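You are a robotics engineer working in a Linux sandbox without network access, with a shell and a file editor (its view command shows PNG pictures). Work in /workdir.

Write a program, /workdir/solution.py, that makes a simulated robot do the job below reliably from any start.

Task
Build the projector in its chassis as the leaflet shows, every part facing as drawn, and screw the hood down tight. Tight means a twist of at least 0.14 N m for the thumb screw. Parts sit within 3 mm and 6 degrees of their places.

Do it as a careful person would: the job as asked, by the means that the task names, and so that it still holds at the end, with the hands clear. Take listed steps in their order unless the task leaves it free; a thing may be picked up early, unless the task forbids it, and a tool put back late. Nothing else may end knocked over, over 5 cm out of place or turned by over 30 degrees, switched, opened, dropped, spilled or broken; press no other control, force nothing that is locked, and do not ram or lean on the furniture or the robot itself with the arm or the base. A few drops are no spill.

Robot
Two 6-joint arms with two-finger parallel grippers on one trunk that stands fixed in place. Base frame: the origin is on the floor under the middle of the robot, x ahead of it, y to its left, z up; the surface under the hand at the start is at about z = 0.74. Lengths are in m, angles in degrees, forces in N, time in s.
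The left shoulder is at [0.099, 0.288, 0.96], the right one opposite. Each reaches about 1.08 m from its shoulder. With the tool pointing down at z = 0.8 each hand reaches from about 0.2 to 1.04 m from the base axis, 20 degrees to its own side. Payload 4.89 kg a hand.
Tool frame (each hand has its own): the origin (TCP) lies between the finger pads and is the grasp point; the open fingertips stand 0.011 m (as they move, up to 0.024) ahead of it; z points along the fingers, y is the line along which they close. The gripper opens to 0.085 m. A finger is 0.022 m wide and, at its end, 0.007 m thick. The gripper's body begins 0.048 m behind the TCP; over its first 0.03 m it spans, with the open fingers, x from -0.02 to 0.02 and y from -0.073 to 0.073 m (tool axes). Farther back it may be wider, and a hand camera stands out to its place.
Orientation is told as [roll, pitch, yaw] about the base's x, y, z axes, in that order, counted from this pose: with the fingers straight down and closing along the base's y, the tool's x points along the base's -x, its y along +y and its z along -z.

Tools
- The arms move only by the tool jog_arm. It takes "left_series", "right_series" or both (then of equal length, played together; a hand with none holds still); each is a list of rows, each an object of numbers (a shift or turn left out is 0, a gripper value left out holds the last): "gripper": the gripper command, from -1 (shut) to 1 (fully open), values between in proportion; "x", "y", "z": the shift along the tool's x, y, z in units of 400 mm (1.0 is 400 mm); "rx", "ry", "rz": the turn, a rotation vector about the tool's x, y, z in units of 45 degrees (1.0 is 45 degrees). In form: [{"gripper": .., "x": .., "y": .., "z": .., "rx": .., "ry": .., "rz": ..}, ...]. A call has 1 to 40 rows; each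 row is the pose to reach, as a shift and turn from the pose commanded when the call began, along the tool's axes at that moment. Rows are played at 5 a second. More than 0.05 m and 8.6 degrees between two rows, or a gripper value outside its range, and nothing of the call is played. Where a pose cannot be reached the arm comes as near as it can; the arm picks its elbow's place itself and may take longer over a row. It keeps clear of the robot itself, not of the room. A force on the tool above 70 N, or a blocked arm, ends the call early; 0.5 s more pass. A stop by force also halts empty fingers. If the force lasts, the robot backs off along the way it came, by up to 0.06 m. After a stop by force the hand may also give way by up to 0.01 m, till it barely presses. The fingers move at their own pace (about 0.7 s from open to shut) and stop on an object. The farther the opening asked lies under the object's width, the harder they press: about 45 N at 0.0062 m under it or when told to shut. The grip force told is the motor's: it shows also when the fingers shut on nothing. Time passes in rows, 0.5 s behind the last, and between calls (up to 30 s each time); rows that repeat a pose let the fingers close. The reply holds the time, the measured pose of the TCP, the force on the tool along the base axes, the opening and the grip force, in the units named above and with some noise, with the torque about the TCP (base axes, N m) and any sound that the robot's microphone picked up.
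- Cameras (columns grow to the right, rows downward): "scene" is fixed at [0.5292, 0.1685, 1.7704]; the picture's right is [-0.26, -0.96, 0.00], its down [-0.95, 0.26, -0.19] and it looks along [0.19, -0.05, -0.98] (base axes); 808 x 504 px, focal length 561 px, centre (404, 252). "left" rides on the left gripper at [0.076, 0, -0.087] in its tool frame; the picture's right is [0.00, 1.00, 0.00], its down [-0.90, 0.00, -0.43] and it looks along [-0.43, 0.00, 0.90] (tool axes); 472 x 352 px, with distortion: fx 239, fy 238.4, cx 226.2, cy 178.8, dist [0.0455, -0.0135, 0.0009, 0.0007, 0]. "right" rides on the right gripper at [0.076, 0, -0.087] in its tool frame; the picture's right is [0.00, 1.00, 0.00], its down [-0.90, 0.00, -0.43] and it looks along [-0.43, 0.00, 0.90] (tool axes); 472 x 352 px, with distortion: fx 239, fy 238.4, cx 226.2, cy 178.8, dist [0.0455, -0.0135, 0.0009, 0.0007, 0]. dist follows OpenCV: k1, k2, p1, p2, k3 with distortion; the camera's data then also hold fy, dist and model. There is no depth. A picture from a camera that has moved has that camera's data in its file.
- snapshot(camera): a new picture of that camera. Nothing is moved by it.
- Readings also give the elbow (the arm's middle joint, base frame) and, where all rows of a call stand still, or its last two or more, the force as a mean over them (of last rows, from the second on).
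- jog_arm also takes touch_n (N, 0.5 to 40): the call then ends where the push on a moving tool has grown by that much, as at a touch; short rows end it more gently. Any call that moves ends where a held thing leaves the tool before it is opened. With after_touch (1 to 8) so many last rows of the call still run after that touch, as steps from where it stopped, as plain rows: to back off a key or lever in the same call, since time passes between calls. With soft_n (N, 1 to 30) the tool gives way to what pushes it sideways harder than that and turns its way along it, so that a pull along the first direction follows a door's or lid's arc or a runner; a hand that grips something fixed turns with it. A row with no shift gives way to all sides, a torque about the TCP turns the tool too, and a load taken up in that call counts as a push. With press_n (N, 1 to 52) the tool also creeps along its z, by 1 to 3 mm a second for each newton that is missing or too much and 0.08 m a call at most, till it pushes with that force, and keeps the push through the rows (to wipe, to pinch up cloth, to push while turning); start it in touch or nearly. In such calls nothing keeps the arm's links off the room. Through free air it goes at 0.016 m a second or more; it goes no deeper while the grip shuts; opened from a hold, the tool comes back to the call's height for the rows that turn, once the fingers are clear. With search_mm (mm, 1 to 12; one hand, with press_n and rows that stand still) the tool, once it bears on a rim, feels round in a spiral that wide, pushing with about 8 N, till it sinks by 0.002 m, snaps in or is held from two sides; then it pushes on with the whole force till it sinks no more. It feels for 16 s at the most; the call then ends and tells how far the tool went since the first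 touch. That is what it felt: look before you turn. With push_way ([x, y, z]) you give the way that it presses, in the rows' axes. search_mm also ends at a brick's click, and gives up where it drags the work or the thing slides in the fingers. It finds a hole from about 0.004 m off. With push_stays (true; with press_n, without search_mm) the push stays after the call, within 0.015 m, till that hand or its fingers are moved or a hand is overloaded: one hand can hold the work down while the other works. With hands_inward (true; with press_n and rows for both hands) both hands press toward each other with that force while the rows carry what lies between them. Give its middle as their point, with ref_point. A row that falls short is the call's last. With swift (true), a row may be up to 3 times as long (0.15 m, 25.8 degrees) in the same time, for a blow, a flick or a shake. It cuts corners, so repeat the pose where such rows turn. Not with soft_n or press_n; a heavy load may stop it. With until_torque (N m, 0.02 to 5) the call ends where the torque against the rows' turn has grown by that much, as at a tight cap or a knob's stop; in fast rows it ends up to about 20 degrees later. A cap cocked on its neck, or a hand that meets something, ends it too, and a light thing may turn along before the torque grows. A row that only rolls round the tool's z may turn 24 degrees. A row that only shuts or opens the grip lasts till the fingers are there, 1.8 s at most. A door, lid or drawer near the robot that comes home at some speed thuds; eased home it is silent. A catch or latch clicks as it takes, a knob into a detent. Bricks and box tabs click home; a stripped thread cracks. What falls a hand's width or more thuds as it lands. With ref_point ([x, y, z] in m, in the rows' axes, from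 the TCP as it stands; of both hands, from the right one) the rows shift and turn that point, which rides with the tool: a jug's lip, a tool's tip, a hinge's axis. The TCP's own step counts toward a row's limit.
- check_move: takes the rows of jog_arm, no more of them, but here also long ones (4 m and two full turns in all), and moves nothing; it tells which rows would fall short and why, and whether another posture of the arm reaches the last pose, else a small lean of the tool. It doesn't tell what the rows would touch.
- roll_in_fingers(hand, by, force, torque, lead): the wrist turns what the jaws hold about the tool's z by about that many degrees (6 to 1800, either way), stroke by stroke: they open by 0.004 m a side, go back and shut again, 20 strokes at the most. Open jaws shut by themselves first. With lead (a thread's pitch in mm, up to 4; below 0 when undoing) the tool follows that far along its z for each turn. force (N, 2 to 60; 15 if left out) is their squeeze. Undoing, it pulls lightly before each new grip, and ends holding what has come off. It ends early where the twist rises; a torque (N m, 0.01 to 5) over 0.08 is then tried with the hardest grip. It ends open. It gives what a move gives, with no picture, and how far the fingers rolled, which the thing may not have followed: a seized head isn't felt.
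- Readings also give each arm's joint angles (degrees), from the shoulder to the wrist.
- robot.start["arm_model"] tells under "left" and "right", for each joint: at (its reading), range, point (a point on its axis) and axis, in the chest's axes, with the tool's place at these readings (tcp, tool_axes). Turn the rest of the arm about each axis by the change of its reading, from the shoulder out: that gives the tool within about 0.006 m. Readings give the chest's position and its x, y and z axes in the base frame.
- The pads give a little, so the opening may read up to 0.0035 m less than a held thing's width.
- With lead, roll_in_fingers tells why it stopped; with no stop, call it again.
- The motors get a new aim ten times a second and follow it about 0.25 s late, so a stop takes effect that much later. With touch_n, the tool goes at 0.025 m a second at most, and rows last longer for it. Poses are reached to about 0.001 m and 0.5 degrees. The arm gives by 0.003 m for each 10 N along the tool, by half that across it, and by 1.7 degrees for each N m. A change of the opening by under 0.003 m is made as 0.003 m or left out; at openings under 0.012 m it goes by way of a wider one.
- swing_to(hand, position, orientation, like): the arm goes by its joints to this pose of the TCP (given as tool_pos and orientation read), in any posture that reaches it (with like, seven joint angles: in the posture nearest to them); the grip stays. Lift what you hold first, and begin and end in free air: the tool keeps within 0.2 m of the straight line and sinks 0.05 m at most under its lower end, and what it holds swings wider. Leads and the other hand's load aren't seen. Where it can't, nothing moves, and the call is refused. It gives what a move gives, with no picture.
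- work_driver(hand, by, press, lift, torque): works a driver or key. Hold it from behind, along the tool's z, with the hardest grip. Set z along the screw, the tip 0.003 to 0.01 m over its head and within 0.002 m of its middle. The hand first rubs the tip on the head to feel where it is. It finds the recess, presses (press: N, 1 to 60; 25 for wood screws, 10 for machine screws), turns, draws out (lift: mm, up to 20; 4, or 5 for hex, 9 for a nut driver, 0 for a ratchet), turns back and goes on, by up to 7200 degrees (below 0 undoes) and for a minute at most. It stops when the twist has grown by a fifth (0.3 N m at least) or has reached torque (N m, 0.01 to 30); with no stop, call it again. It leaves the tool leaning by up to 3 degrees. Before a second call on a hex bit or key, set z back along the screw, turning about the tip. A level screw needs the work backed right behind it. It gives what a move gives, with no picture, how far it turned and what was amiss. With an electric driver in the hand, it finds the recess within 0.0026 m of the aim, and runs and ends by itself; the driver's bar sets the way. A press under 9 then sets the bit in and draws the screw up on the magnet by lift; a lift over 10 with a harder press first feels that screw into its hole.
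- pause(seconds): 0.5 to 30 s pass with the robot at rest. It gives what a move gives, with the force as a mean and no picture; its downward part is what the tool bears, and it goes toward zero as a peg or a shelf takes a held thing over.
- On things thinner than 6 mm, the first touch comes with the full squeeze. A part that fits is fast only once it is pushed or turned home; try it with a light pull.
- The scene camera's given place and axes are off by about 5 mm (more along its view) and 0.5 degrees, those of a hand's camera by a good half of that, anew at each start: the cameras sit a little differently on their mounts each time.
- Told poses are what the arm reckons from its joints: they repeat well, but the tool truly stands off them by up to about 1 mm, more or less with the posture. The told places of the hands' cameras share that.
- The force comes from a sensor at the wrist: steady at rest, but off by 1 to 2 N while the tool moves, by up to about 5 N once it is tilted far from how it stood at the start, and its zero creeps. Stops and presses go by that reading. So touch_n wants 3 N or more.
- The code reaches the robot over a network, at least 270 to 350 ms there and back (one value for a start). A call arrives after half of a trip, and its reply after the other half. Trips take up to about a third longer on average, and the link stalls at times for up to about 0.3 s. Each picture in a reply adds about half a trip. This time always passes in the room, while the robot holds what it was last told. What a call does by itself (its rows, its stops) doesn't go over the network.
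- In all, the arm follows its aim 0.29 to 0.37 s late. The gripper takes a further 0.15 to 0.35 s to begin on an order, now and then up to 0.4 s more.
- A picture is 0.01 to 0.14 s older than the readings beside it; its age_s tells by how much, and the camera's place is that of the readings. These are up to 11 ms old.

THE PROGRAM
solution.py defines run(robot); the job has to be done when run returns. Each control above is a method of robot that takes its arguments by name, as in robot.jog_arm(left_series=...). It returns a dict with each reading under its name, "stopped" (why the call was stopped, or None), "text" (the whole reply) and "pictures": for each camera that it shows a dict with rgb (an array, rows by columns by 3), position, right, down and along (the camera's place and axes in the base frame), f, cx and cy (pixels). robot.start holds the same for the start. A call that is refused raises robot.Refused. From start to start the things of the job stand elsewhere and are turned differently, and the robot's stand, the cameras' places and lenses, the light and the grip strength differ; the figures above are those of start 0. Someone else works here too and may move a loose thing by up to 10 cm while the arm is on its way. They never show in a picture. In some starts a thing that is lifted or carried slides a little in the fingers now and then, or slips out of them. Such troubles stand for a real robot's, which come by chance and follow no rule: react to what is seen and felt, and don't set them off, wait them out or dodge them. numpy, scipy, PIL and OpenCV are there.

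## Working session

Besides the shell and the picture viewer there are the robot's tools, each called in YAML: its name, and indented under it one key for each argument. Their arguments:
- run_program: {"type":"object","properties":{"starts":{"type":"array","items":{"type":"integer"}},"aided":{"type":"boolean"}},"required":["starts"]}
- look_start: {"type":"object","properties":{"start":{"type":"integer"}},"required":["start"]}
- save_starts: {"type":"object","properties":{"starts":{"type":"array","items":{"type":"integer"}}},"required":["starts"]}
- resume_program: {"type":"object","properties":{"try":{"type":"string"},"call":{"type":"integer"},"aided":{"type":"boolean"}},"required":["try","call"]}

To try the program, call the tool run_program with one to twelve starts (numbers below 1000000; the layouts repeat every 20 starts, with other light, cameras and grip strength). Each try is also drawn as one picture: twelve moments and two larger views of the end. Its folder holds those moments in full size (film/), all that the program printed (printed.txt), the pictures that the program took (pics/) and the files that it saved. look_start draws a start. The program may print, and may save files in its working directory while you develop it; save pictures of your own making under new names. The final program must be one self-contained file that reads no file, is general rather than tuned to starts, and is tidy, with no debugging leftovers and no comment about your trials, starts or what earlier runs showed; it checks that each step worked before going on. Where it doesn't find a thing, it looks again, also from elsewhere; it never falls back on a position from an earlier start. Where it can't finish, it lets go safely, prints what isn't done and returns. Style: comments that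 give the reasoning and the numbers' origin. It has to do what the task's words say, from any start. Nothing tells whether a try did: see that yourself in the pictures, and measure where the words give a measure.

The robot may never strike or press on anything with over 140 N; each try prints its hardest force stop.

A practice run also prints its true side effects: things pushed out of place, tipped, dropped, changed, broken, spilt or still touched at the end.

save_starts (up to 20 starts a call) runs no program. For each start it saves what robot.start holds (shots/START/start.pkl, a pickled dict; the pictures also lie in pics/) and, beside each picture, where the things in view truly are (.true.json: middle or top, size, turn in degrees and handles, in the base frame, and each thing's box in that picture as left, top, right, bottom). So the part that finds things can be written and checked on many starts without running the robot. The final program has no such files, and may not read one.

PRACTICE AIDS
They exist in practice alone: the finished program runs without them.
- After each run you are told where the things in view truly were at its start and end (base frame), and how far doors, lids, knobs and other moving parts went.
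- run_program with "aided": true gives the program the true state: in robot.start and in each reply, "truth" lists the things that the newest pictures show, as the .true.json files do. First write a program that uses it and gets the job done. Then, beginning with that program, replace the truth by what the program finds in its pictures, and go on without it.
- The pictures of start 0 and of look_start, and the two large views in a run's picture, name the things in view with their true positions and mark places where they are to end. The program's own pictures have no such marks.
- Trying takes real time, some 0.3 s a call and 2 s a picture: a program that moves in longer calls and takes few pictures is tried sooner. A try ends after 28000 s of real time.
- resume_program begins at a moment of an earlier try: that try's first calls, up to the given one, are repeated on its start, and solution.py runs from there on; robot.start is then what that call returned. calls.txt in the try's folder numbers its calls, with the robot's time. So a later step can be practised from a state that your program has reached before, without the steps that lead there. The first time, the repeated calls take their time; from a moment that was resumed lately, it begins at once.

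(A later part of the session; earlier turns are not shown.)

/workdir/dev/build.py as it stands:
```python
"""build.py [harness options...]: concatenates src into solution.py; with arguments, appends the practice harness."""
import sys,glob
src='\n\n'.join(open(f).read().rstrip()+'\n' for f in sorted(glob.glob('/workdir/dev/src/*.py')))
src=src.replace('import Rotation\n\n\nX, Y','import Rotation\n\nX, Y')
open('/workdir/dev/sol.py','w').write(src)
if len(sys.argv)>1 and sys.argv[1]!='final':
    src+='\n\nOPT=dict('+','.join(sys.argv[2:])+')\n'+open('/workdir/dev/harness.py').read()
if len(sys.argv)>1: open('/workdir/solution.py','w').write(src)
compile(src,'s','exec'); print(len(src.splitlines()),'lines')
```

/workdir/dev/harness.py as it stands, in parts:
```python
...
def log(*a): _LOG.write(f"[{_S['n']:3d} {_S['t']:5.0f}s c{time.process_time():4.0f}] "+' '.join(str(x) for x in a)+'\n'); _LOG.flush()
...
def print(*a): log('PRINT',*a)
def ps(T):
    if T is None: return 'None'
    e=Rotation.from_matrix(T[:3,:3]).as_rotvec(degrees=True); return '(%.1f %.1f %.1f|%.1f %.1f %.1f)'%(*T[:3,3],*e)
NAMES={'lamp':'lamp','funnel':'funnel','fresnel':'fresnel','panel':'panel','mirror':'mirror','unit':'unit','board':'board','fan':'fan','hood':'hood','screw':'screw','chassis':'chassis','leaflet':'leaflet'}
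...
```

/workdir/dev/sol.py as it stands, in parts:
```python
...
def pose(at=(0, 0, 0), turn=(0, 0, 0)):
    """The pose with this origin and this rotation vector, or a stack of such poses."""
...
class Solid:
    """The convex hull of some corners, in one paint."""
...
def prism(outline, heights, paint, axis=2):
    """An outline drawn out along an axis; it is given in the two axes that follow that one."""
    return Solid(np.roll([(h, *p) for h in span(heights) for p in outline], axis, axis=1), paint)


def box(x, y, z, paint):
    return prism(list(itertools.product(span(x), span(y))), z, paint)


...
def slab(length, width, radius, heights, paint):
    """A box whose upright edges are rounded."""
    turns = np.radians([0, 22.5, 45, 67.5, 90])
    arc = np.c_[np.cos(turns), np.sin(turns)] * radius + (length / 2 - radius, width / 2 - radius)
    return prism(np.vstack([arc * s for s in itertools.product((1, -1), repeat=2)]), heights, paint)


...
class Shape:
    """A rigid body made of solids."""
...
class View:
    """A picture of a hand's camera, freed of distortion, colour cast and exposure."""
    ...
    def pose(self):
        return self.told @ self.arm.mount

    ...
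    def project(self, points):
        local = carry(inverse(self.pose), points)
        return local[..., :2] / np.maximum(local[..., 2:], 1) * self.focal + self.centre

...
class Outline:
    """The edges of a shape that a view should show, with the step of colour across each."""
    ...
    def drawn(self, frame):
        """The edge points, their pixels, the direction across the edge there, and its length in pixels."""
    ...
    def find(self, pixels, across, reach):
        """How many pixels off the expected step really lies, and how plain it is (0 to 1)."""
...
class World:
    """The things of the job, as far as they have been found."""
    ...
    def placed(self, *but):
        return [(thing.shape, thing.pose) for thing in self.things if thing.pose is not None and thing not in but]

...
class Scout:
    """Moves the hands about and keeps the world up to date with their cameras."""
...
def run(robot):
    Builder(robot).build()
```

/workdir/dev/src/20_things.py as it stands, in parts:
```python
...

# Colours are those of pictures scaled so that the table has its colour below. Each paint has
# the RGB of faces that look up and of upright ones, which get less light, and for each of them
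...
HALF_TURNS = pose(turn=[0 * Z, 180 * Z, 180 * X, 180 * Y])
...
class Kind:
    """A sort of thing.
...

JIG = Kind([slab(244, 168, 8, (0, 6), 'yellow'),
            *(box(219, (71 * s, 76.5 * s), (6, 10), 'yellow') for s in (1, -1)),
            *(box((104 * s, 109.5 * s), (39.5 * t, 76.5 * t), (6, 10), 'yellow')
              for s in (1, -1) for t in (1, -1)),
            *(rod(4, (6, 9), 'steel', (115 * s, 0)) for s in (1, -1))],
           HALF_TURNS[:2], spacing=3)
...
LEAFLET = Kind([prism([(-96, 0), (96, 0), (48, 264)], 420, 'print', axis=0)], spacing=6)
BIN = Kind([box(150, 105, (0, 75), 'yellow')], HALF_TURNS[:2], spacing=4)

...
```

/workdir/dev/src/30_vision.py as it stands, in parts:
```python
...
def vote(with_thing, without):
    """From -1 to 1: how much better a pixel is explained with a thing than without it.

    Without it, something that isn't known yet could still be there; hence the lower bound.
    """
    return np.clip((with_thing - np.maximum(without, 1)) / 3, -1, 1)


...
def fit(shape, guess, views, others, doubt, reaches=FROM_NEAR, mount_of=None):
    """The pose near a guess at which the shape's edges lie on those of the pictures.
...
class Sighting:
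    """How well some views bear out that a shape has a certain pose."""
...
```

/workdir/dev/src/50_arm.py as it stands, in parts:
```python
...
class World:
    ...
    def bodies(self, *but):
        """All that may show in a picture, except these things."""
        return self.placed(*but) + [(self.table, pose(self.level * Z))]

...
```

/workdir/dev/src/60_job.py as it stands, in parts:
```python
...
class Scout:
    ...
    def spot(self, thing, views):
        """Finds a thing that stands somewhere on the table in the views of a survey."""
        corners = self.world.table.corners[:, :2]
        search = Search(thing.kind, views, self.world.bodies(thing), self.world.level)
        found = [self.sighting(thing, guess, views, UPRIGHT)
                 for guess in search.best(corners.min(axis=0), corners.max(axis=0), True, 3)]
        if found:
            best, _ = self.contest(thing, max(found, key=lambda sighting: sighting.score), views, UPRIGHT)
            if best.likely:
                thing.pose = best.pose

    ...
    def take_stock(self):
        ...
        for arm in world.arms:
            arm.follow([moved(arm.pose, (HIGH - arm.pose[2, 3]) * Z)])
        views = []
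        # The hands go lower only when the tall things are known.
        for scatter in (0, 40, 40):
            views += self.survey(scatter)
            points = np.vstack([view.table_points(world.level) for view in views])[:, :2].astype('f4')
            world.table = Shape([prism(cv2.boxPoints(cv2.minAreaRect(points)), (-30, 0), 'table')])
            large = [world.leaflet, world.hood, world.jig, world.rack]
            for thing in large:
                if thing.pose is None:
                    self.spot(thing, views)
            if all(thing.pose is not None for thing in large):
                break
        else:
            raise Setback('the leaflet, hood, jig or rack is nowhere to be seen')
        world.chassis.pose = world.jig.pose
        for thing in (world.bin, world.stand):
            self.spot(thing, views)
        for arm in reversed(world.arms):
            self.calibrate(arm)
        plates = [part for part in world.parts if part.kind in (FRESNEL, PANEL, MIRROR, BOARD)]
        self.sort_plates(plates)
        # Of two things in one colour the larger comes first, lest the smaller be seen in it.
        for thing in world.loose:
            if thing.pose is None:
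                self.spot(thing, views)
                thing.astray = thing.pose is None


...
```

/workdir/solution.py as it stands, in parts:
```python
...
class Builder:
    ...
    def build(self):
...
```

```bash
    mid=carry(T,(thing.shape.corners.max(0)+thing.shape.corners.min(0))/2)
    t=min(c,key=lambda t:np.linalg.norm(np.array(t['centre'])*1000-mid))
    d=mid-np.array(t['centre'])*1000; dy=(np.degrees(np.arctan2(T[1,0],T[0,0]))-t['yaw']+180)%360-180
    return 'ERR(%.1f %.1f %.1f yaw %.0f tilt %.0f/%.0f)'%(*d,dy,angle(T[:3,2],Z),t['tilt'])
class Recorder:
    def __init__(s,robot):
        s.r=robot; s.Refused=robot.Refused; s.start=robot.start; s.f=open('rec.pkl','wb') if OPT.get('rec',1) else None; s.keep('start',{},robot.start)
    def keep(s,name,kw,r):
        tr={}
        for t in r.get('truth') or []: tr.setdefault(t['name'],[]).append(t)
        for n,ts in tr.items():
            old=_S['truth'].get(n,[])
            if len(ts)==1 and ('screw' in n or 'fresnel' in n) and old: ts=ts+[max(old,key=lambda o:np.linalg.norm(np.subtract(o['centre'],ts[0]['centre'])))]
            _S['truth'][n]=ts
        _S['t']=r.get('time',_S['t'])
        if s.f: pickle.dump((name,kw,dict(r)),s.f); s.f.flush()
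    def __getattr__(s,name):
        def call(**kw):
            r=getattr(s.r,name)(**kw); _S['n']+=1; _S['pics']+=name=='snapshot'; s.keep(name,kw,r)
            if name!='snapshot':
                ex=[l for l in r['text'].split('\n') if not l.startswith(('left','right','chest','time'))]
                if ex: log('   reply',name,str(ex).replace('; the commanded pose now lies on the row\'s line, as far along as the tool got','').replace('the force on the tool changed by as much as was asked','touch'))
            return r
        return call
def trace(owner,name,fmt):
    f=owner[name] if isinstance(owner,dict) else getattr(owner,name)
    @functools.wraps(f)
    def g(*a,**k):
        pre=fmt(*a,**k); next(pre); r=f(*a,**k)
        try: pre.send(r)
        except StopIteration: pass
        return r
    if isinstance(owner,dict): owner[name]=g
    else: setattr(owner,name,g)
def sg(s): return 'score %.0f votes %.2f share %.2f worst %.2f'%(s.score,s.votes,s.share,s.worst)
def _contest(self,thing,best,views,doubt=None):
    b,lead=yield; log('  seen',thing.name,len(views),views[-1].arm.name[0],ps(b.pose),sg(b),'lead %.0f'%lead,'FLIP' if b is not best else '','' if b.sure else 'UNSURE',truth_of(thing,b.pose))
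trace(Scout,'contest',_contest)
def _study(self,thing,guess):
    r=yield
    if not r: log('  study FAILED',thing.name,ps(guess),truth_of(thing,guess))
trace(Scout,'study',_study)
def _view(self):
    was={t for t in self.world.loose if t.astray}; v=yield; v.n=_S['n']
    for t in self.world.loose:
        if t.astray and t not in was: log('  ASTRAY',t.name,np.round(colour_support(v,t.shape,t.pose,self.world.bodies(t)),2),truth_of(t))
    if OPT.get('rec',1): pickle.dump((_S['n'],v.arm.mount,self.world.level,self.world.table and self.world.table.corners,{t.name:t.pose for t in self.world.things},v.arm.load and v.arm.load.name),open('states.pkl','ab'))
trace(Scout,'view',_view)
def _cal(self,arm):
    yield; log('calibrated',arm.name,'mount',ps(arm.mount),'jig',ps(self.world.jig.pose),'chassis',ps(self.world.chassis.pose),truth_of(self.world.chassis))
trace(Scout,'calibrate',_cal)
def _refit(self,thing,views):
    T=thing.pose; yield; log('  refit',thing.name,ps(pose(*difference(T,thing.pose))),truth_of(thing))
trace(Scout,'refit',_refit)
def _plan(world,thing,*a):
    l=yield; log(' plan',thing.name,l.arm.name,'width',l.width,'final' if l.final else 'STOP '+ps(l.goal),'lean %.0f->%.0f'%(angle((thing.pose@l.grip)[:3,2],-Z),angle((l.goal@l.grip)[:3,2],-Z)),'tip',carry(l.grip,[0,0,fingertip(l.width)]).round(1))
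trace(globals(),'plan',_plan)
def _hold(self,arm,view):
    h=arm.hold; yield; log('  hold',ps(pose(*difference(h,arm.hold))),truth_of(arm.load))
trace(Builder,'check_hold',_hold)
def _let(self,gape):
    t=self.load
    if t: log('  let go',t.name,'in seat',ps(inverse(t.holder.pose@t.seat)@t.pose),'F',self.reading('contact_force'),'gape',gape,truth_of(t))
    yield
trace(Arm,'let_go',_let)
def _seated(self,t):
    r=yield; log('  seated',r,t.name,ps(inverse(t.holder.pose@t.seat)@t.pose))
trace(Builder,'seated',_seated)
class Done(BaseException): pass
def _stock(self):
    yield; log('stock level %.1f'%self.world.level,'table',self.world.table.corners[:4,:2].round().tolist())
    for t in self.world.things: log('   ',t.name,ps(t.pose),truth_of(t))
    if OPT.get('stock_only'): raise Done
trace(Scout,'take_stock',_stock)
_run=run
def run(robot):
    try: _run(Recorder(robot))
    except Done: pass
    except Exception: log('CRASH',traceback.format_exc()); _print('CRASH',traceback.format_exc()[-300:])
    log('END pics',_S['pics'])
EOF
cat > ../replay.py <<'EOF'
"""replay.py RUNDIR [opts]: runs the current source against a recorded try, as long as the calls are of the same sort."""
import sys,pickle,os,subprocess
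subprocess.run(['python','/workdir/dev/build.py'],capture_output=True)
def load(path):
    out=[]
    with open(path,'rb') as f:
        while True:
            try: out.append(pickle.load(f))
            except Exception: return out
G={'__name__':'sol'}
def make(opts): exec(compile(open('/workdir/dev/sol.py').read()+f'\n\nOPT=dict({opts})\n'+open('/workdir/dev/harness.py').read(),'/workdir/dev/sol.py','exec'),G)
class Fake:
    class Refused(Exception): pass
    def __init__(s,rec): s.rec=rec; s.i=0; s.start=rec[0][2]
    def __getattr__(s,name):
        def call(**kw):
            s.i+=1
            if s.i>=len(s.rec) or s.rec[s.i][0]!=name: G['log']('DIVERGED at',s.i,name); raise G['Done']
            return s.rec[s.i][2]
        return call
if __name__=='__main__':
    make(','.join(["rec=0","log='/dev/stdout'"]+sys.argv[2:])); G['run'](Fake(load(sys.argv[1]+'/rec.pkl')))
EOF
cd /workdir; python dev/build.py dev stock_only=1; cat > dev/t1.py <<'EOF'
import time,sys; sys.path.insert(0,'/workdir/dev')
t=time.time(); from sol import *; print('import',time.time()-t)
for n in 'LAMP FUNNEL FRESNEL BOARD LENS FAN HOOD SCREW'.split():
    k=globals()[n]; t=time.time(); g=grips(k); t1=time.time(); a=k.shape.aspects; print(n,len(g.poses),g.costs.min().round(2),'t',round(t1-t,2),round(time.time()-t1,2),len(k.shape.edges.points),len(k.shape.skin),a.area.mean().round())
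h=gripper(52,3); print(len(h.fingers.skin),len(h.body.skin),len(CHASSIS.shape.edges.points))
EOF
python dev/t1.py
```

```text
1684 lines
import 0.5050003528594971
LAMP 5656 0.27 t 0.39 0.14 2084 3588 2088.0
FUNNEL 5704 0.29 t 0.4 0.07 703 1728 2357.0
FRESNEL 5128 0.25 t 0.35 0.08 844 1078 1356.0
BOARD 5120 0.25 t 0.35 0.07 500 852 1332.0
LENS 5236 0.27 t 0.36 0.06 784 1246 1967.0
FAN 5488 0.25 t 0.35 0.07 800 1040 1236.0
HOOD 188 0.3 t 0.11 0.14 1720 4404 22603.0
SCREW 144 0.49 t 0.01 0.06 820 590 413.0
664 718 5078
```

run_program:
  starts: [0]
  aided: true

```text
start 0: the program ran to its end; ended at 124 s after 68 calls; force stops 0; side effects: none; picture: runs/009_start0/film.png
truly, at the start (base frame, m): finned lamp block middle [0.961, 0.376, 0.761], turned -176.0 degrees; blue light funnel middle [0.695, 0.247, 0.761], turned -15.0 degrees; fresnel lens middle [0.89, 0.395, 0.767], turned -90.0 degrees; picture panel middle [0.89, 0.355, 0.767], turned -90.0 degrees; fresnel lens middle [0.89, 0.275, 0.767], turned -90.0 degrees; fold mirror middle [0.89, 0.315, 0.767], turned -90.0 degrees; lens unit middle [0.653, 0.133, 0.76], turned -25.0 degrees; cooling fan middle [0.742, -0.078, 0.76], turned 175.0 degrees; driver board middle [0.89, 0.235, 0.765], turned -90.0 degrees; projector hood middle [0.753, -0.225, 0.774], turned -17.0 degrees; thumb screw middle [0.622, 0.029, 0.751], turned -15.0 degrees; thumb screw middle [0.821, -0.084, 0.751], turned 81.0 degrees; projector chassis middle [0.83, 0.07, 0.772], turned -90.0 degrees
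truly, at the end (base frame, m): finned lamp block middle [0.961, 0.376, 0.761], turned -176.0 degrees; blue light funnel middle [0.695, 0.247, 0.761], turned -15.0 degrees; fresnel lens middle [0.89, 0.395, 0.767], turned -90.0 degrees; picture panel middle [0.89, 0.355, 0.767], turned -90.0 degrees; fresnel lens middle [0.89, 0.275, 0.767], turned -90.0 degrees; fold mirror middle [0.89, 0.315, 0.767], turned -90.0 degrees; lens unit middle [0.653, 0.133, 0.76], turned -25.0 degrees; cooling fan middle [0.742, -0.078, 0.76], turned 175.0 degrees; driver board middle [0.89, 0.235, 0.765], turned -90.0 degrees; projector hood middle [0.753, -0.225, 0.774], turned -17.0 degrees; thumb screw middle [0.622, 0.029, 0.751], turned -15.0 degrees; thumb screw middle [0.821, -0.084, 0.751], turned 81.0 degrees
CRASH , line 1633, in g
    pre=fmt(*a,**k); next(pre); r=f(*a,**k)
                                  ~^^^^^^^^
  File "solution.py", line 1437, in take_stock
    raise Setback('the leaflet, hood, jig or rack is nowhere to be seen')
<run_path>.Setback: the leaflet, hood, jig or rack is nowhere to be seen
```

```bash
cd /workdir
cat runs/009_start0/log.txt
```

```text
[ 24    38s c   2]   seen leaflet 10 r (1101.4 76.4 741.5|0.0 0.0 -105.0) score 375429 votes 0.95 share 0.70 worst 0.49 lead 54886   ERR(1.4 1.3 0.5 yaw -0 tilt 0/0)
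[ 24    38s c   4]   seen hood 10 r (755.5 -224.0 767.2|0.0 -0.0 -17.1) score 174239 votes 0.98 share 0.83 worst 0.50 lead 3683   ERR(2.5 0.9 2.1 yaw -0 tilt 0/0)
[ 24    38s c   6]   seen jig 10 r (1245.1 -391.3 739.2|-0.0 0.0 0.8) score 4132 votes 0.22 share 0.29 worst 0.17 lead inf  UNSURE 
[ 24    38s c   7]   seen rack 10 r (1222.6 -387.1 740.0|-0.0 -0.0 179.6) score 14633 votes 0.84 share 0.34 worst 0.26 lead 246  UNSURE 
[ 46    82s c  10]   seen jig 20 r (1241.2 -391.1 742.5|0.0 0.0 1.7) score 2320 votes 0.20 share 0.28 worst 0.21 lead inf  UNSURE 
[ 46    82s c  14]   seen rack 20 r (1223.9 -387.5 739.0|-0.0 -0.0 178.7) score 31518 votes 0.81 share 0.32 worst 0.31 lead 227  UNSURE 
[ 68   124s c  17]   seen jig 30 r (1240.9 -392.2 743.6|0.0 0.0 1.2) score -11548 votes 0.13 share 0.28 worst 0.23 lead inf  UNSURE 
[ 68   124s c  22]   seen rack 30 r (1220.4 -376.7 741.6|0.0 -0.0 166.5) score 37864 votes 0.78 share 0.37 worst 0.30 lead 908  UNSURE 
[ 68   124s c  22] CRASH Traceback (most recent call last):
  File "solution.py", line 1681, in run
    try: _run(Recorder(robot))
         ~~~~^^^^^^^^^^^^^^^^^
  File "solution.py", line 1586, in run
    Builder(robot).build()
    ~~~~~~~~~~~~~~~~~~~~^^
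  File "solution.py", line 1577, in build
    self.scout.take_stock()
    ~~~~~~~~~~~~~~~~~~~~~^^
  File "solution.py", line 1633, in g
    pre=fmt(*a,**k); next(pre); r=f(*a,**k)
                                  ~^^^^^^^^
  File "solution.py", line 1437, in take_stock
    raise Setback('the leaflet, hood, jig or rack is nowhere to be seen')
<run_path>.Setback: the leaflet, hood, jig or rack is nowhere to be seen

[ 68   124s c  22] END pics 30
```

```bash
cd /workdir; python - <<'EOF'
s=open('dev/src/20_things.py').read()
s=s.replace("JIG = Kind([slab(244, 168, 8, (0, 6), 'yellow'),","# The jig is known by the dark chassis in it, for which a patch stands in till that has been found.\nJIG = Kind([slab(244, 168, 8, (0, 6), 'yellow'), box(196, 130, (6, 9), 'chassis'),")
open('dev/src/20_things.py','w').write(s)
EOF
cat > dev/off.py <<'EOF'
"""Offline access to recorded tries."""
import sys,pickle,subprocess,glob
subprocess.run(['python','/workdir/dev/build.py'],capture_output=True)
sys.path.insert(0,'/workdir/dev')
from sol import *
import sol
np.set_printoptions(suppress=True,linewidth=170,precision=2)
def load(path):
    out=[]
    with open(path,'rb') as f:
        while True:
            try: out.append(pickle.load(f))
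            except Exception: return out
def ps(T):
    e=Rotation.from_matrix(T[:3,:3]).as_rotvec(degrees=True); return '(%.1f %.1f %.1f|%.1f %.1f %.1f)'%(*T[:3,3],*e)
class Try:
    def __init__(s,d):
        if not d.startswith('/'): d=glob.glob('/workdir/runs/*'+d.replace(':','_start'))[0]
        s.dir=d; s.rec=load(d+'/rec.pkl'); s.states={x[0]:x for x in load(d+'/states.pkl')}; s.start=s.rec[0][2]; s.world=World(s); s.scout=Scout(s.world)
        s.named={t.name:t for t in s.world.things}
    def thing(s,n): return [t for t in s.world.things if n in t.name][0]
    def arm(s,n): return s.world.arms[s.rec[n][1]['camera']=='right']
    def state(s,n):
        for k in sorted(s.states):
            if k<=n: s.arm(k).mount=s.states[k][1]
        _,m,level,table,poses,ld=s.states[n]; w=s.world; w.level=level
        if table is not None: w.table=Shape([Solid(table,'table')])
        for t in w.things: t.pose=poses.get(t.name)
        return ld
    def view(s,n):
        k=n
        while s.rec[k][0]=='snapshot': k-=1
        a=s.arm(n); a.readings.update(s.rec[k][2]); v=View(s.rec[n][2]['pictures'][a.name],a); v.n=n; return v
def draw(v,bodies=(),world=None,s=1,crop=None,rot=True):
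    x0,y0,x1,y1=crop or (0,0,*v.size)
    im=cv2.resize(v.rgb[y0:y1,x0:x1,::-1].clip(0,255).astype('u1'),None,fx=s,fy=s,interpolation=cv2.INTER_CUBIC); im=(255*(im/255.)**0.8).astype('u1')
    for sh,T in bodies:
        o=Outline(v,sh,T,[b for b in bodies if b[1] is not T or b[0] is not sh]+([(world.table,pose(world.level*Z))] if world and world.table else []))
        if not len(o.index): continue
        _,px,ac,_=o.drawn(T); off,_=o.find(px,ac,3)
        for p,f in zip(px,off): cv2.circle(im,tuple(np.rint(((p-(x0,y0)+.5)*s-.5)*4).astype(int).tolist()),2,(0,255,0) if abs(f)<1.2 else (0,0,255),-1,cv2.LINE_AA,2)
    if rot: im=im[::-1,::-1].copy()
    cv2.putText(im,str(getattr(v,'n','')),(3,14),0,0.5,(0,255,255),1); return im
def sheet(ims,c=3,out='/workdir/dev/out/m.png'):
    h=max(i.shape[0] for i in ims); w=max(i.shape[1] for i in ims)
    ims=[np.pad(i,((0,h-i.shape[0]),(0,w-i.shape[1]),(0,0))) for i in ims]
    c=min(c,len(ims))
    while len(ims)%c: ims.append(ims[0]*0)
    cv2.imwrite(out,np.vstack([np.hstack(ims[i:i+c]) for i in range(0,len(ims),c)]))
if __name__=='__main__':
    # off.py RUN n1,n2.. [thing to zoom on|-] [state n] [plain]
    t=Try(sys.argv[1]); ims=[]; zoom=sys.argv[3] if len(sys.argv)>3 and sys.argv[3]!='-' else None
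    for n in map(int,sys.argv[2].split(',')):
        n=max(k for k in t.states if k<=n)
        t.state(min(k for k in t.states if k>=int(sys.argv[4])) if len(sys.argv)>4 and sys.argv[4]!='-' else n); v=t.view(n); b=[] if 'plain' in sys.argv else t.world.placed()
        if zoom:
            c=np.clip(v.project(t.thing(zoom).pose[:3,3]),80,v.size-80).astype(int); ims.append(draw(v,b,t.world,2.2,(*(c-80),*(c+80))))
        else: ims.append(draw(v,b,t.world))
    sheet(ims,4 if zoom else 3)
EOF
python dev/off.py 009:0 7,9,11,13,16,18,20,22,24 - 30
```

```text
(no output)
```

View /workdir/dev/out/m.png

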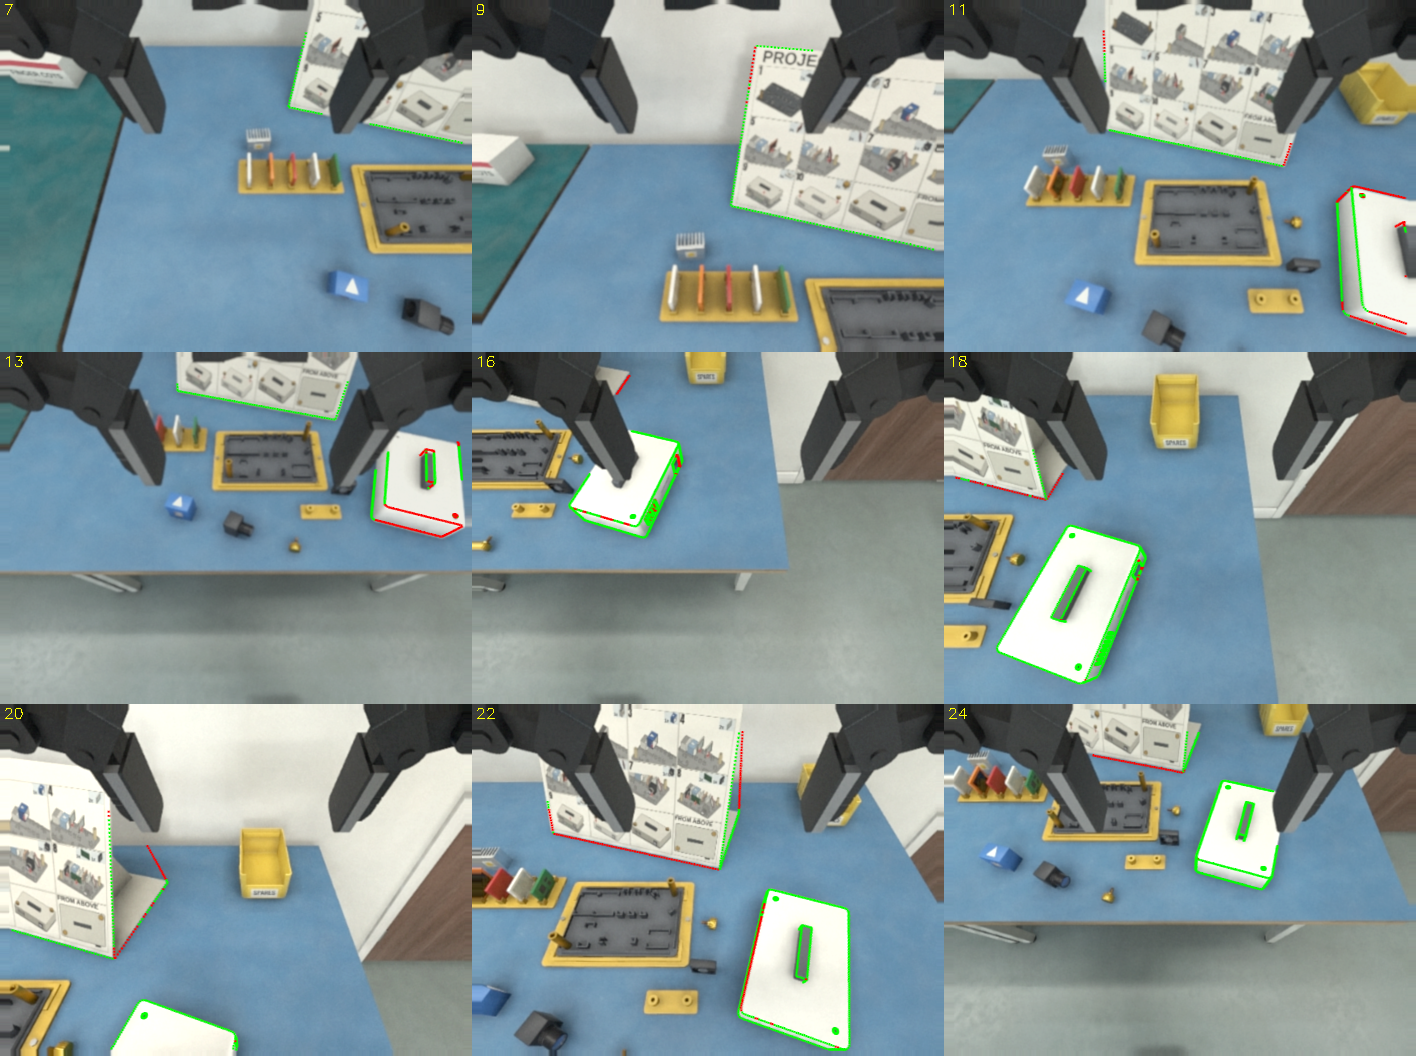

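```bash
cd /workdir; python - <<'EOF'
s=open('dev/src/60_job.py').read()
s=s.replace("corners.max(axis=0), True, 3)]","corners.max(axis=0), True, 3, thing.shape.radius)]")
open('dev/src/60_job.py','w').write(s)
EOF
cat > dev/t2.py <<'EOF'
from off import *
import time
t=Try('009:0'); t.state(30); w=t.world; vs=[t.view(n) for n in t.states if n<=24]
print(w.table.corners[:4])
def sg(s): return 'score %.0f votes %.2f share %.2f worst %.2f'%(s.score,s.votes,s.share,s.worst)
t.scout.spot(w.jig,vs); print(ps(w.jig.pose))
for a in w.arms*2: w.jig.pose=fit(JIG.shape,w.jig.pose,[v for v in vs if v.arm is a],w.bodies(w.jig),(.3,.3,.3,.01,.01,.1),(6,4,2),a); print(ps(a.mount))
best=[]
for L in(140,150,160,170):
  for W in (95,100,105,110):
    for H in(65,75,85):
        sh=Shape([prism([(0,-L/2),(0,L/2),(H,L/2),(H,-L/2+30),(H/2,-L/2)],W,'yellow',axis=1)],4)
        T=fit(sh,pose((1200,-385,740)),vs,w.bodies(),(20,20,.5,.01,.01,3),(10,6,3,2)); s=Sighting(sh,T,vs,w.bodies()); best.append((s.score,L,W,H,ps(T),sg(s)))
for b in sorted(best)[-4:]: print(b)
_,L,W,H,_,_=max(best); sh=Shape([prism([(0,-L/2),(0,L/2),(H,L/2),(H,-L/2+30),(H/2,-L/2)],W,'yellow',axis=1)],4); T=fit(sh,pose((1200,-385,740)),vs,w.bodies(),(20,20,.5,.01,.01,3),(10,6,3,2))
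ims=[]
for v in vs:
    if v.n in(11,18,20):
        c=np.clip(v.project(T[:3,3]+30*Z),60,v.size-60).astype(int); ims.append(draw(v,[(sh,T)],w,3,(*(c-60),*(c+60))))
sheet(ims)
EOF
cd dev; python t2.py
```

```text
Traceback (most recent call last):
  File "/workdir/dev/t2.py", line 3, in <module>
    t=Try('009:0'); t.state(30); w=t.world; vs=[t.view(n) for n in t.states if n<=24]
                    ~~~~~~~^^^^
  File "/workdir/dev/off.py", line 26, in state
    _,m,level,table,poses,ld=s.states[n]; w=s.world; w.level=level
                             ~~~~~~~~^^^
KeyError: 30
```

View /workdir/dev/out/m.png

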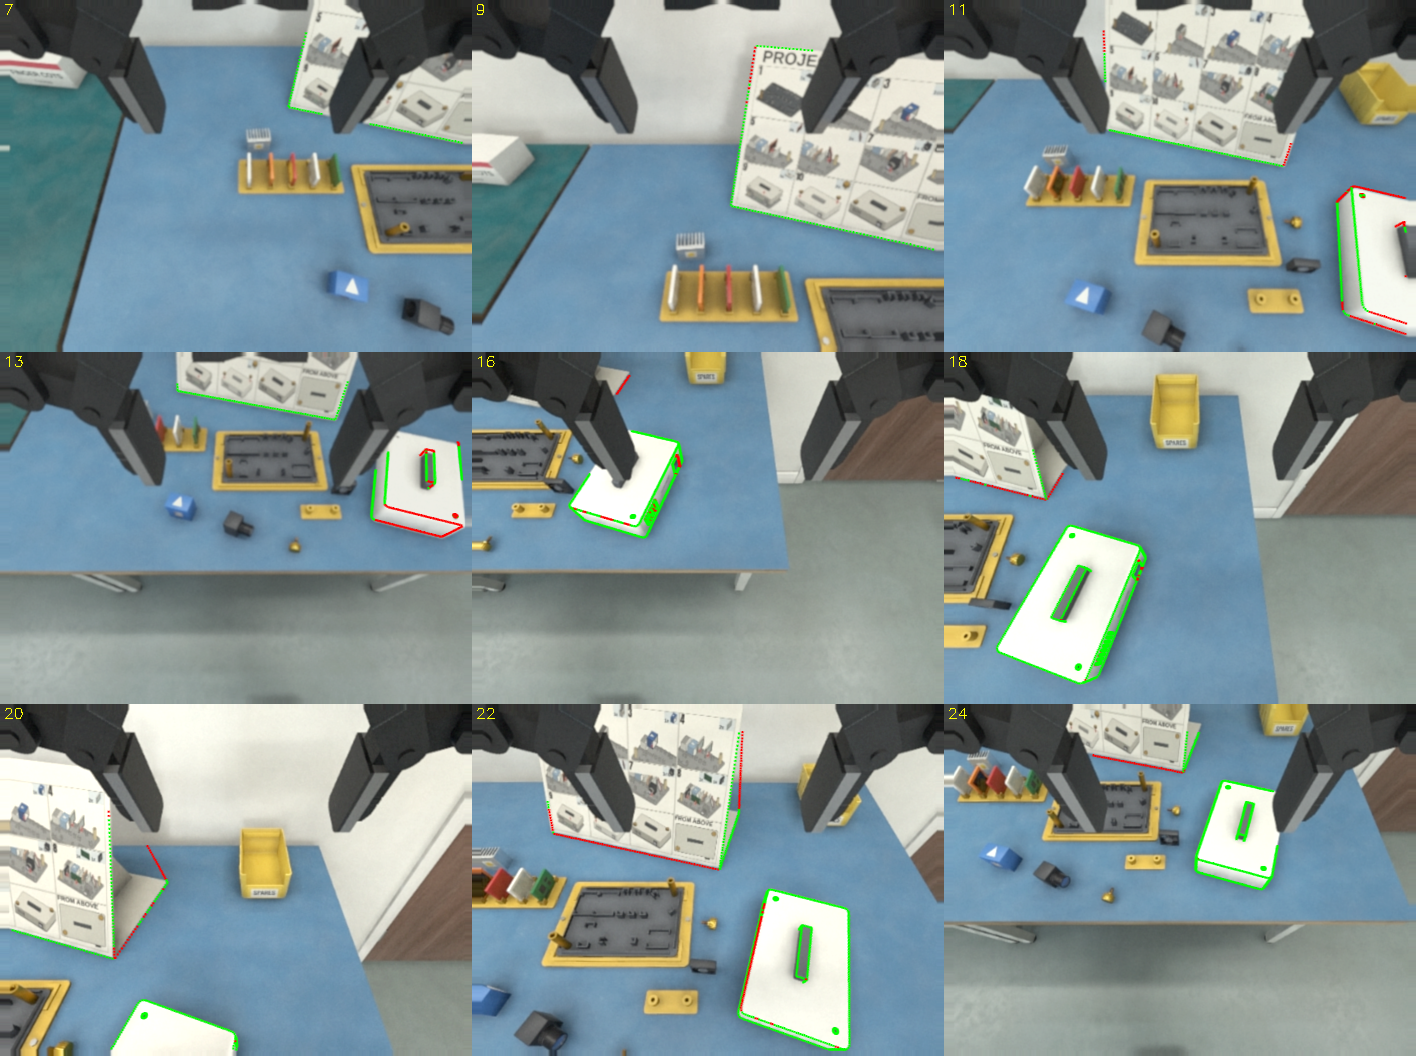

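```bash
cd /workdir/dev; sed -i 's/^    def state(s,n):$/    def state(s,n):\n        n=min([k for k in s.states if k>=n] or [max(s.states)])/' off.py; python t2.py
```

```text
[[ 576.27 -539.1   -30.  ]
 [1272.33 -539.53  -30.  ]
 [1273.09  682.22  -30.  ]
 [ 577.03  682.65  -30.  ]]
(830.1 70.7 742.9|-0.1 -0.0 -89.4)
(3.8 -0.4 -2.0|-0.2 -0.3 -0.1)
(-1.2 0.8 -0.9|0.4 0.0 0.1)
(3.6 -0.4 -1.8|-0.3 -0.3 -0.1)
(-1.2 0.4 -0.6|0.3 0.1 0.1)
(np.float64(27101.295596096723), 150, 95, 65, '(1192.8 -374.3 739.9|-0.0 0.0 -0.4)', 'score 27101 votes 0.81 share 0.46 worst 0.37')
(np.float64(27742.34281929021), 140, 105, 65, '(1190.7 -369.5 740.1|-0.0 -0.0 -0.4)', 'score 27742 votes 0.75 share 0.50 worst 0.30')
(np.float64(27763.780409820472), 140, 100, 65, '(1190.5 -371.7 740.1|0.0 -0.0 -2.3)', 'score 27764 votes 0.80 share 0.47 worst 0.31')
(np.float64(27774.764355636824), 140, 95, 65, '(1191.0 -374.3 740.0|-0.0 -0.0 -0.3)', 'score 27775 votes 0.85 share 0.49 worst 0.33')
```

```bash
cd /workdir; python - <<'EOF'
s=open('dev/src/60_job.py').read()
s=s.replace("""            large = [world.leaflet, world.hood, world.jig, world.rack]
            for thing in large:
                if thing.pose is None:
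                    self.spot(thing, views)
            if all(thing.pose is not None for thing in large):
""","""            # Of two things in one colour the larger comes first, lest the smaller be seen in it.
            for thing in (world.leaflet, world.hood, world.jig, world.bin, world.rack):
                if thing.pose is None:
                    self.spot(thing, views)
            if all(thing.pose is not None for thing in (world.leaflet, world.hood, world.jig, world.rack)):
""").replace("""        for thing in (world.bin, world.stand):
            self.spot(thing, views)
""","").replace("""        # Of two things in one colour the larger comes first, lest the smaller be seen in it.
        for thing in world.loose:
            if thing.pose is None:""","""        for thing in (world.stand, *world.loose):
            if thing.pose is None:""")
open('dev/src/60_job.py','w').write(s)
s=open('dev/src/20_things.py').read()
s=s.replace("BIN = Kind([box(150, 105, (0, 75), 'yellow')], HALF_TURNS[:2], spacing=4)","BIN = Kind([prism([(0, -70), (0, 70), (65, 70), (65, -40), (33, -70)], 95, 'yellow', axis=1)], spacing=4)")
open('dev/src/20_things.py','w').write(s)
EOF
python dev/build.py dev
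```

```text
1682 lines
```

run_program:
  starts: [4]
  aided: true

```text
start 4: the program ran to its end; ended at 133 s after 68 calls; force stops 0; side effects: none; picture: runs/010_start4/film.png
truly, at the start (base frame, m): finned lamp block middle [0.503, 0.207, 0.761], turned 71.0 degrees; blue light funnel middle [0.639, 0.321, 0.761], turned -75.0 degrees; fresnel lens middle [0.74, 0.395, 0.767], turned -90.0 degrees; picture panel middle [0.74, 0.355, 0.767], turned -90.0 degrees; fresnel lens middle [0.74, 0.275, 0.767], turned -90.0 degrees; fold mirror middle [0.74, 0.315, 0.767], turned -90.0 degrees; lens unit middle [0.562, 0.317, 0.76], turned 103.0 degrees; cooling fan middle [0.746, -0.076, 0.76], turned 61.0 degrees; driver board middle [0.74, 0.235, 0.765], turned -90.0 degrees; projector hood middle [0.662, -0.268, 0.774], turned -177.0 degrees; thumb screw middle [0.494, -0.124, 0.751], turned 6.0 degrees; thumb screw middle [0.496, 0.111, 0.751], turned 167.0 degrees; projector chassis middle [0.68, 0.07, 0.772], turned -90.0 degrees; projector leaflet middle [0.939, -0.017, 0.873], turned -108.0 degrees
truly, at the end (base frame, m): finned lamp block middle [0.503, 0.207, 0.761], turned 71.0 degrees; blue light funnel middle [0.639, 0.321, 0.761], turned -75.0 degrees; fresnel lens middle [0.74, 0.395, 0.767], turned -90.0 degrees; picture panel middle [0.74, 0.355, 0.767], turned -90.0 degrees; fresnel lens middle [0.74, 0.275, 0.767], turned -90.0 degrees; fold mirror middle [0.74, 0.315, 0.767], turned -90.0 degrees; lens unit middle [0.562, 0.317, 0.76], turned 103.0 degrees; cooling fan middle [0.746, -0.076, 0.76], turned 61.0 degrees; driver board middle [0.74, 0.235, 0.765], turned -90.0 degrees; projector hood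 middle [0.662, -0.268, 0.774], turned -177.0 degrees; thumb screw middle [0.494, -0.124, 0.751], turned 6.0 degrees; thumb screw middle [0.496, 0.111, 0.751], turned 167.0 degrees; projector chassis middle [0.68, 0.07, 0.772], turned -90.0 degrees
CRASH , line 1631, in g
    pre=fmt(*a,**k); next(pre); r=f(*a,**k)
                                  ~^^^^^^^^
  File "solution.py", line 1438, in take_stock
    raise Setback('the leaflet, hood, jig or rack is nowhere to be seen')
<run_path>.Setback: the leaflet, hood, jig or rack is nowhere to be seen
```

```bash
cd /workdir; cat runs/010_start4/log.txt | cut -c1-200 | head -150
```

```text
[ 24    42s c   2]   seen leaflet 10 r (938.1 -16.9 745.6|-0.2 -0.2 -108.1) score 422569 votes 0.93 share 0.58 worst 0.15 lead 104762  UNSURE ERR(-0.7 0.6 4.6 yaw -0 tilt 0/0)
[ 24    42s c   3]   seen hood 10 r (661.7 -268.2 766.7|0.0 -0.1 -177.3) score 128744 votes 0.97 share 0.75 worst 0.41 lead 2432  UNSURE ERR(-0.3 -0.2 1.6 yaw -0 tilt 0/0)
[ 24    42s c   5]   seen jig 10 r (684.2 70.3 738.4|0.0 -0.0 -90.1) score 149500 votes 0.66 share 0.54 worst 0.45 lead inf  UNSURE 
[ 24    42s c   6]   seen bin 10 r (1021.1 -367.4 751.9|-0.0 -0.0 1.8) score 42785 votes 0.89 share 0.40 worst 0.30 lead 2385 FLIP UNSURE 
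[ 24    42s c   7]   seen rack 10 r (1054.2 -387.2 741.3|0.0 0.0 -1.1) score 1131 votes -0.13 share 0.66 worst 0.53 lead 383 FLIP UNSURE 
[ 46    90s c  10]   seen rack 20 r (1069.8 -380.7 740.7|0.0 0.0 0.4) score 2286 votes 0.09 share 0.88 worst 0.88 lead 758 FLIP UNSURE 
[ 68   133s c  14] CRASH Traceback (most recent call last):
  File "solution.py", line 1679, in run
    try: _run(Recorder(robot))
         ~~~~^^^^^^^^^^^^^^^^^
  File "solution.py", line 1584, in run
    Builder(robot).build()
    ~~~~~~~~~~~~~~~~~~~~^^
  File "solution.py", line 1575, in build
    self.scout.take_stock()
    ~~~~~~~~~~~~~~~~~~~~~^^
  File "solution.py", line 1631, in g
    pre=fmt(*a,**k); next(pre); r=f(*a,**k)
                                  ~^^^^^^^^
  File "solution.py", line 1438, in take_stock
    raise Setback('the leaflet, hood, jig or rack is nowhere to be seen')
<run_path>.Setback: the leaflet, hood, jig or rack is nowhere to be seen

[ 68   133s c  14] END pics 30
```

```bash
cd /workdir; python - <<'EOF'
s=open('dev/src/30_vision.py').read()
s=s.replace("""    Without it, something that isn't known yet could still be there; hence the lower bound.
""","""    Either way it could show something that isn't known yet; hence the lower bounds.
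""").replace("np.clip((with_thing - np.maximum(without, 1)) / 3, -1, 1)","np.clip((np.maximum(with_thing, 0) - np.maximum(without, 1)) / 3, -1, 1)")
open('dev/src/30_vision.py','w').write(s)
EOF
python dev/replay.py runs/010_start4 | cut -c1-170;python dev/replay.py runs/009_start0 | cut -c1-170
```

```text
[ 24    42s c   2]   seen leaflet 10 r (938.2 -17.1 745.3|-0.3 0.0 -107.9) score 425257 votes 0.94 share 0.58 worst 0.16 lead 108201  UNSURE ERR(-0.3 0.2 4.3 yaw 0 tilt 0
[ 24    42s c   4]   seen hood 10 r (661.7 -268.2 766.7|0.0 -0.1 -177.3) score 128841 votes 0.97 share 0.75 worst 0.41 lead 2409  UNSURE ERR(-0.3 -0.2 1.6 yaw -0 tilt 0/0
[ 24    42s c   5]   seen jig 10 r (684.2 70.3 738.4|0.0 -0.0 -90.1) score 165797 votes 0.74 share 0.54 worst 0.45 lead inf  UNSURE 
[ 24    42s c   7]   seen bin 10 r (1027.9 -367.4 747.3|0.0 -0.0 2.1) score 42545 votes 0.90 share 0.38 worst 0.24 lead 2379  UNSURE 
[ 24    42s c   9]   seen rack 10 r (745.1 312.1 734.1|0.0 -0.0 88.1) score 200 votes 0.13 share 0.34 worst 0.28 lead 891 FLIP UNSURE 
[ 46    90s c  14]   seen rack 20 r (745.9 311.9 733.3|0.0 -0.0 88.7) score -10307 votes 0.33 share 0.35 worst 0.27 lead 1446 FLIP UNSURE 
[ 47    97s c  15] CRASH Traceback (most recent call last):
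  File "/workdir/dev/sol.py", line 1679, in run
  File "/workdir/dev/sol.py", line 1584, in run
    Builder(robot).build()
    ~~~~~~~~~~~~~~~~~~~~^^
  File "/workdir/dev/sol.py", line 1575, in build
    self.scout.take_stock()
    ~~~~~~~~~~~~~~~~~~~~~^^
  File "/workdir/dev/sol.py", line 1631, in g
  File "/workdir/dev/sol.py", line 1441, in take_stock
    self.calibrate(arm)
    ~~~~~~~~~~~~~~^^^^^
  File "/workdir/dev/sol.py", line 1631, in g
  File "/workdir/dev/sol.py", line 1398, in calibrate
    views.append(self.look_at(jig, jig.pose, views))
                 ~~~~~~~~~~~~^^^^^^^^^^^^^^^^^^^^^^
  File "/workdir/dev/sol.py", line 1289, in look_at
    self.travel(arm, tool)
    ~~~~~~~~~~~^^^^^^^^^^^
  File "/workdir/dev/sol.py", line 1272, in travel
    arm.follow(route(self.world.relief(), arm, goal))
    ~~~~~~~~~~^^^^^^^^^^^^^^^^^^^^^^^^^^^^^^^^^^^^^^^
  File "/workdir/dev/sol.py", line 1145, in follow
    raise Setback(f'the {self.name} arm is held up: {reply["stopped"] or "out of reach"}')
sol.Setback: the right arm is held up: out of reach

[ 47    97s c  15] END pics 20
CRASH   arm.follow(route(self.world.relief(), arm, goal))
    ~~~~~~~~~~^^^^^^^^^^^^^^^^^^^^^^^^^^^^^^^^^^^^^^^
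  File "/workdir/dev/sol.py", line 1145, in follow
    raise Setback(f'the {self.name} arm is held up: {reply["stopped"] or "out of reach"}')
sol.Setback: the right arm is held up: out of reach

[ 24    38s c   2]   seen leaflet 10 r (1101.4 76.4 741.5|0.0 0.0 -105.0) score 376687 votes 0.95 share 0.70 worst 0.50 lead 55360   ERR(1.4 1.4 0.5 yaw -0 tilt 0/0)
[ 24    38s c   4]   seen hood 10 r (755.5 -224.0 767.2|0.0 -0.0 -17.1) score 174251 votes 0.98 share 0.83 worst 0.50 lead 3852 FLIP  ERR(2.5 0.9 2.1 yaw -0 tilt 0/0)
[ 24    38s c   6]   seen jig 10 r (830.1 70.7 743.0|-0.1 -0.0 -89.4) score 174122 votes 0.73 share 0.55 worst 0.39 lead inf  UNSURE 
[ 24    38s c   7]   seen bin 10 r (1193.5 -373.2 741.5|0.0 -0.0 -1.0) score 28232 votes 0.89 share 0.47 worst 0.33 lead 3035 FLIP UNSURE 
[ 24    38s c  10]   seen rack 10 r (889.9 314.6 740.3|0.0 0.0 -90.0) score 22329 votes 0.21 share 0.57 worst 0.21 lead 1806  UNSURE 
[ 25    49s c  10] CRASH Traceback (most recent call last):
  File "/workdir/dev/sol.py", line 1679, in run
  File "/workdir/dev/sol.py", line 1584, in run
    Builder(robot).build()
    ~~~~~~~~~~~~~~~~~~~~^^
  File "/workdir/dev/sol.py", line 1575, in build
    self.scout.take_stock()
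    ~~~~~~~~~~~~~~~~~~~~~^^
  File "/workdir/dev/sol.py", line 1631, in g
  File "/workdir/dev/sol.py", line 1441, in take_stock
    self.calibrate(arm)
    ~~~~~~~~~~~~~~^^^^^
  File "/workdir/dev/sol.py", line 1631, in g
  File "/workdir/dev/sol.py", line 1398, in calibrate
    views.append(self.look_at(jig, jig.pose, views))
                 ~~~~~~~~~~~~^^^^^^^^^^^^^^^^^^^^^^
  File "/workdir/dev/sol.py", line 1289, in look_at
    self.travel(arm, tool)
    ~~~~~~~~~~~^^^^^^^^^^^
  File "/workdir/dev/sol.py", line 1272, in travel
    arm.follow(route(self.world.relief(), arm, goal))
    ~~~~~~~~~~^^^^^^^^^^^^^^^^^^^^^^^^^^^^^^^^^^^^^^^
  File "/workdir/dev/sol.py", line 1145, in follow
    raise Setback(f'the {self.name} arm is held up: {reply["stopped"] or "out of reach"}')
sol.Setback: the right arm is held up: out of reach

[ 25    49s c  10] END pics 10
CRASH   arm.follow(route(self.world.relief(), arm, goal))
    ~~~~~~~~~~^^^^^^^^^^^^^^^^^^^^^^^^^^^^^^^^^^^^^^^
  File "/workdir/dev/sol.py", line 1145, in follow
    raise Setback(f'the {self.name} arm is held up: {reply["stopped"] or "out of reach"}')
sol.Setback: the right arm is held up: out of reach
```

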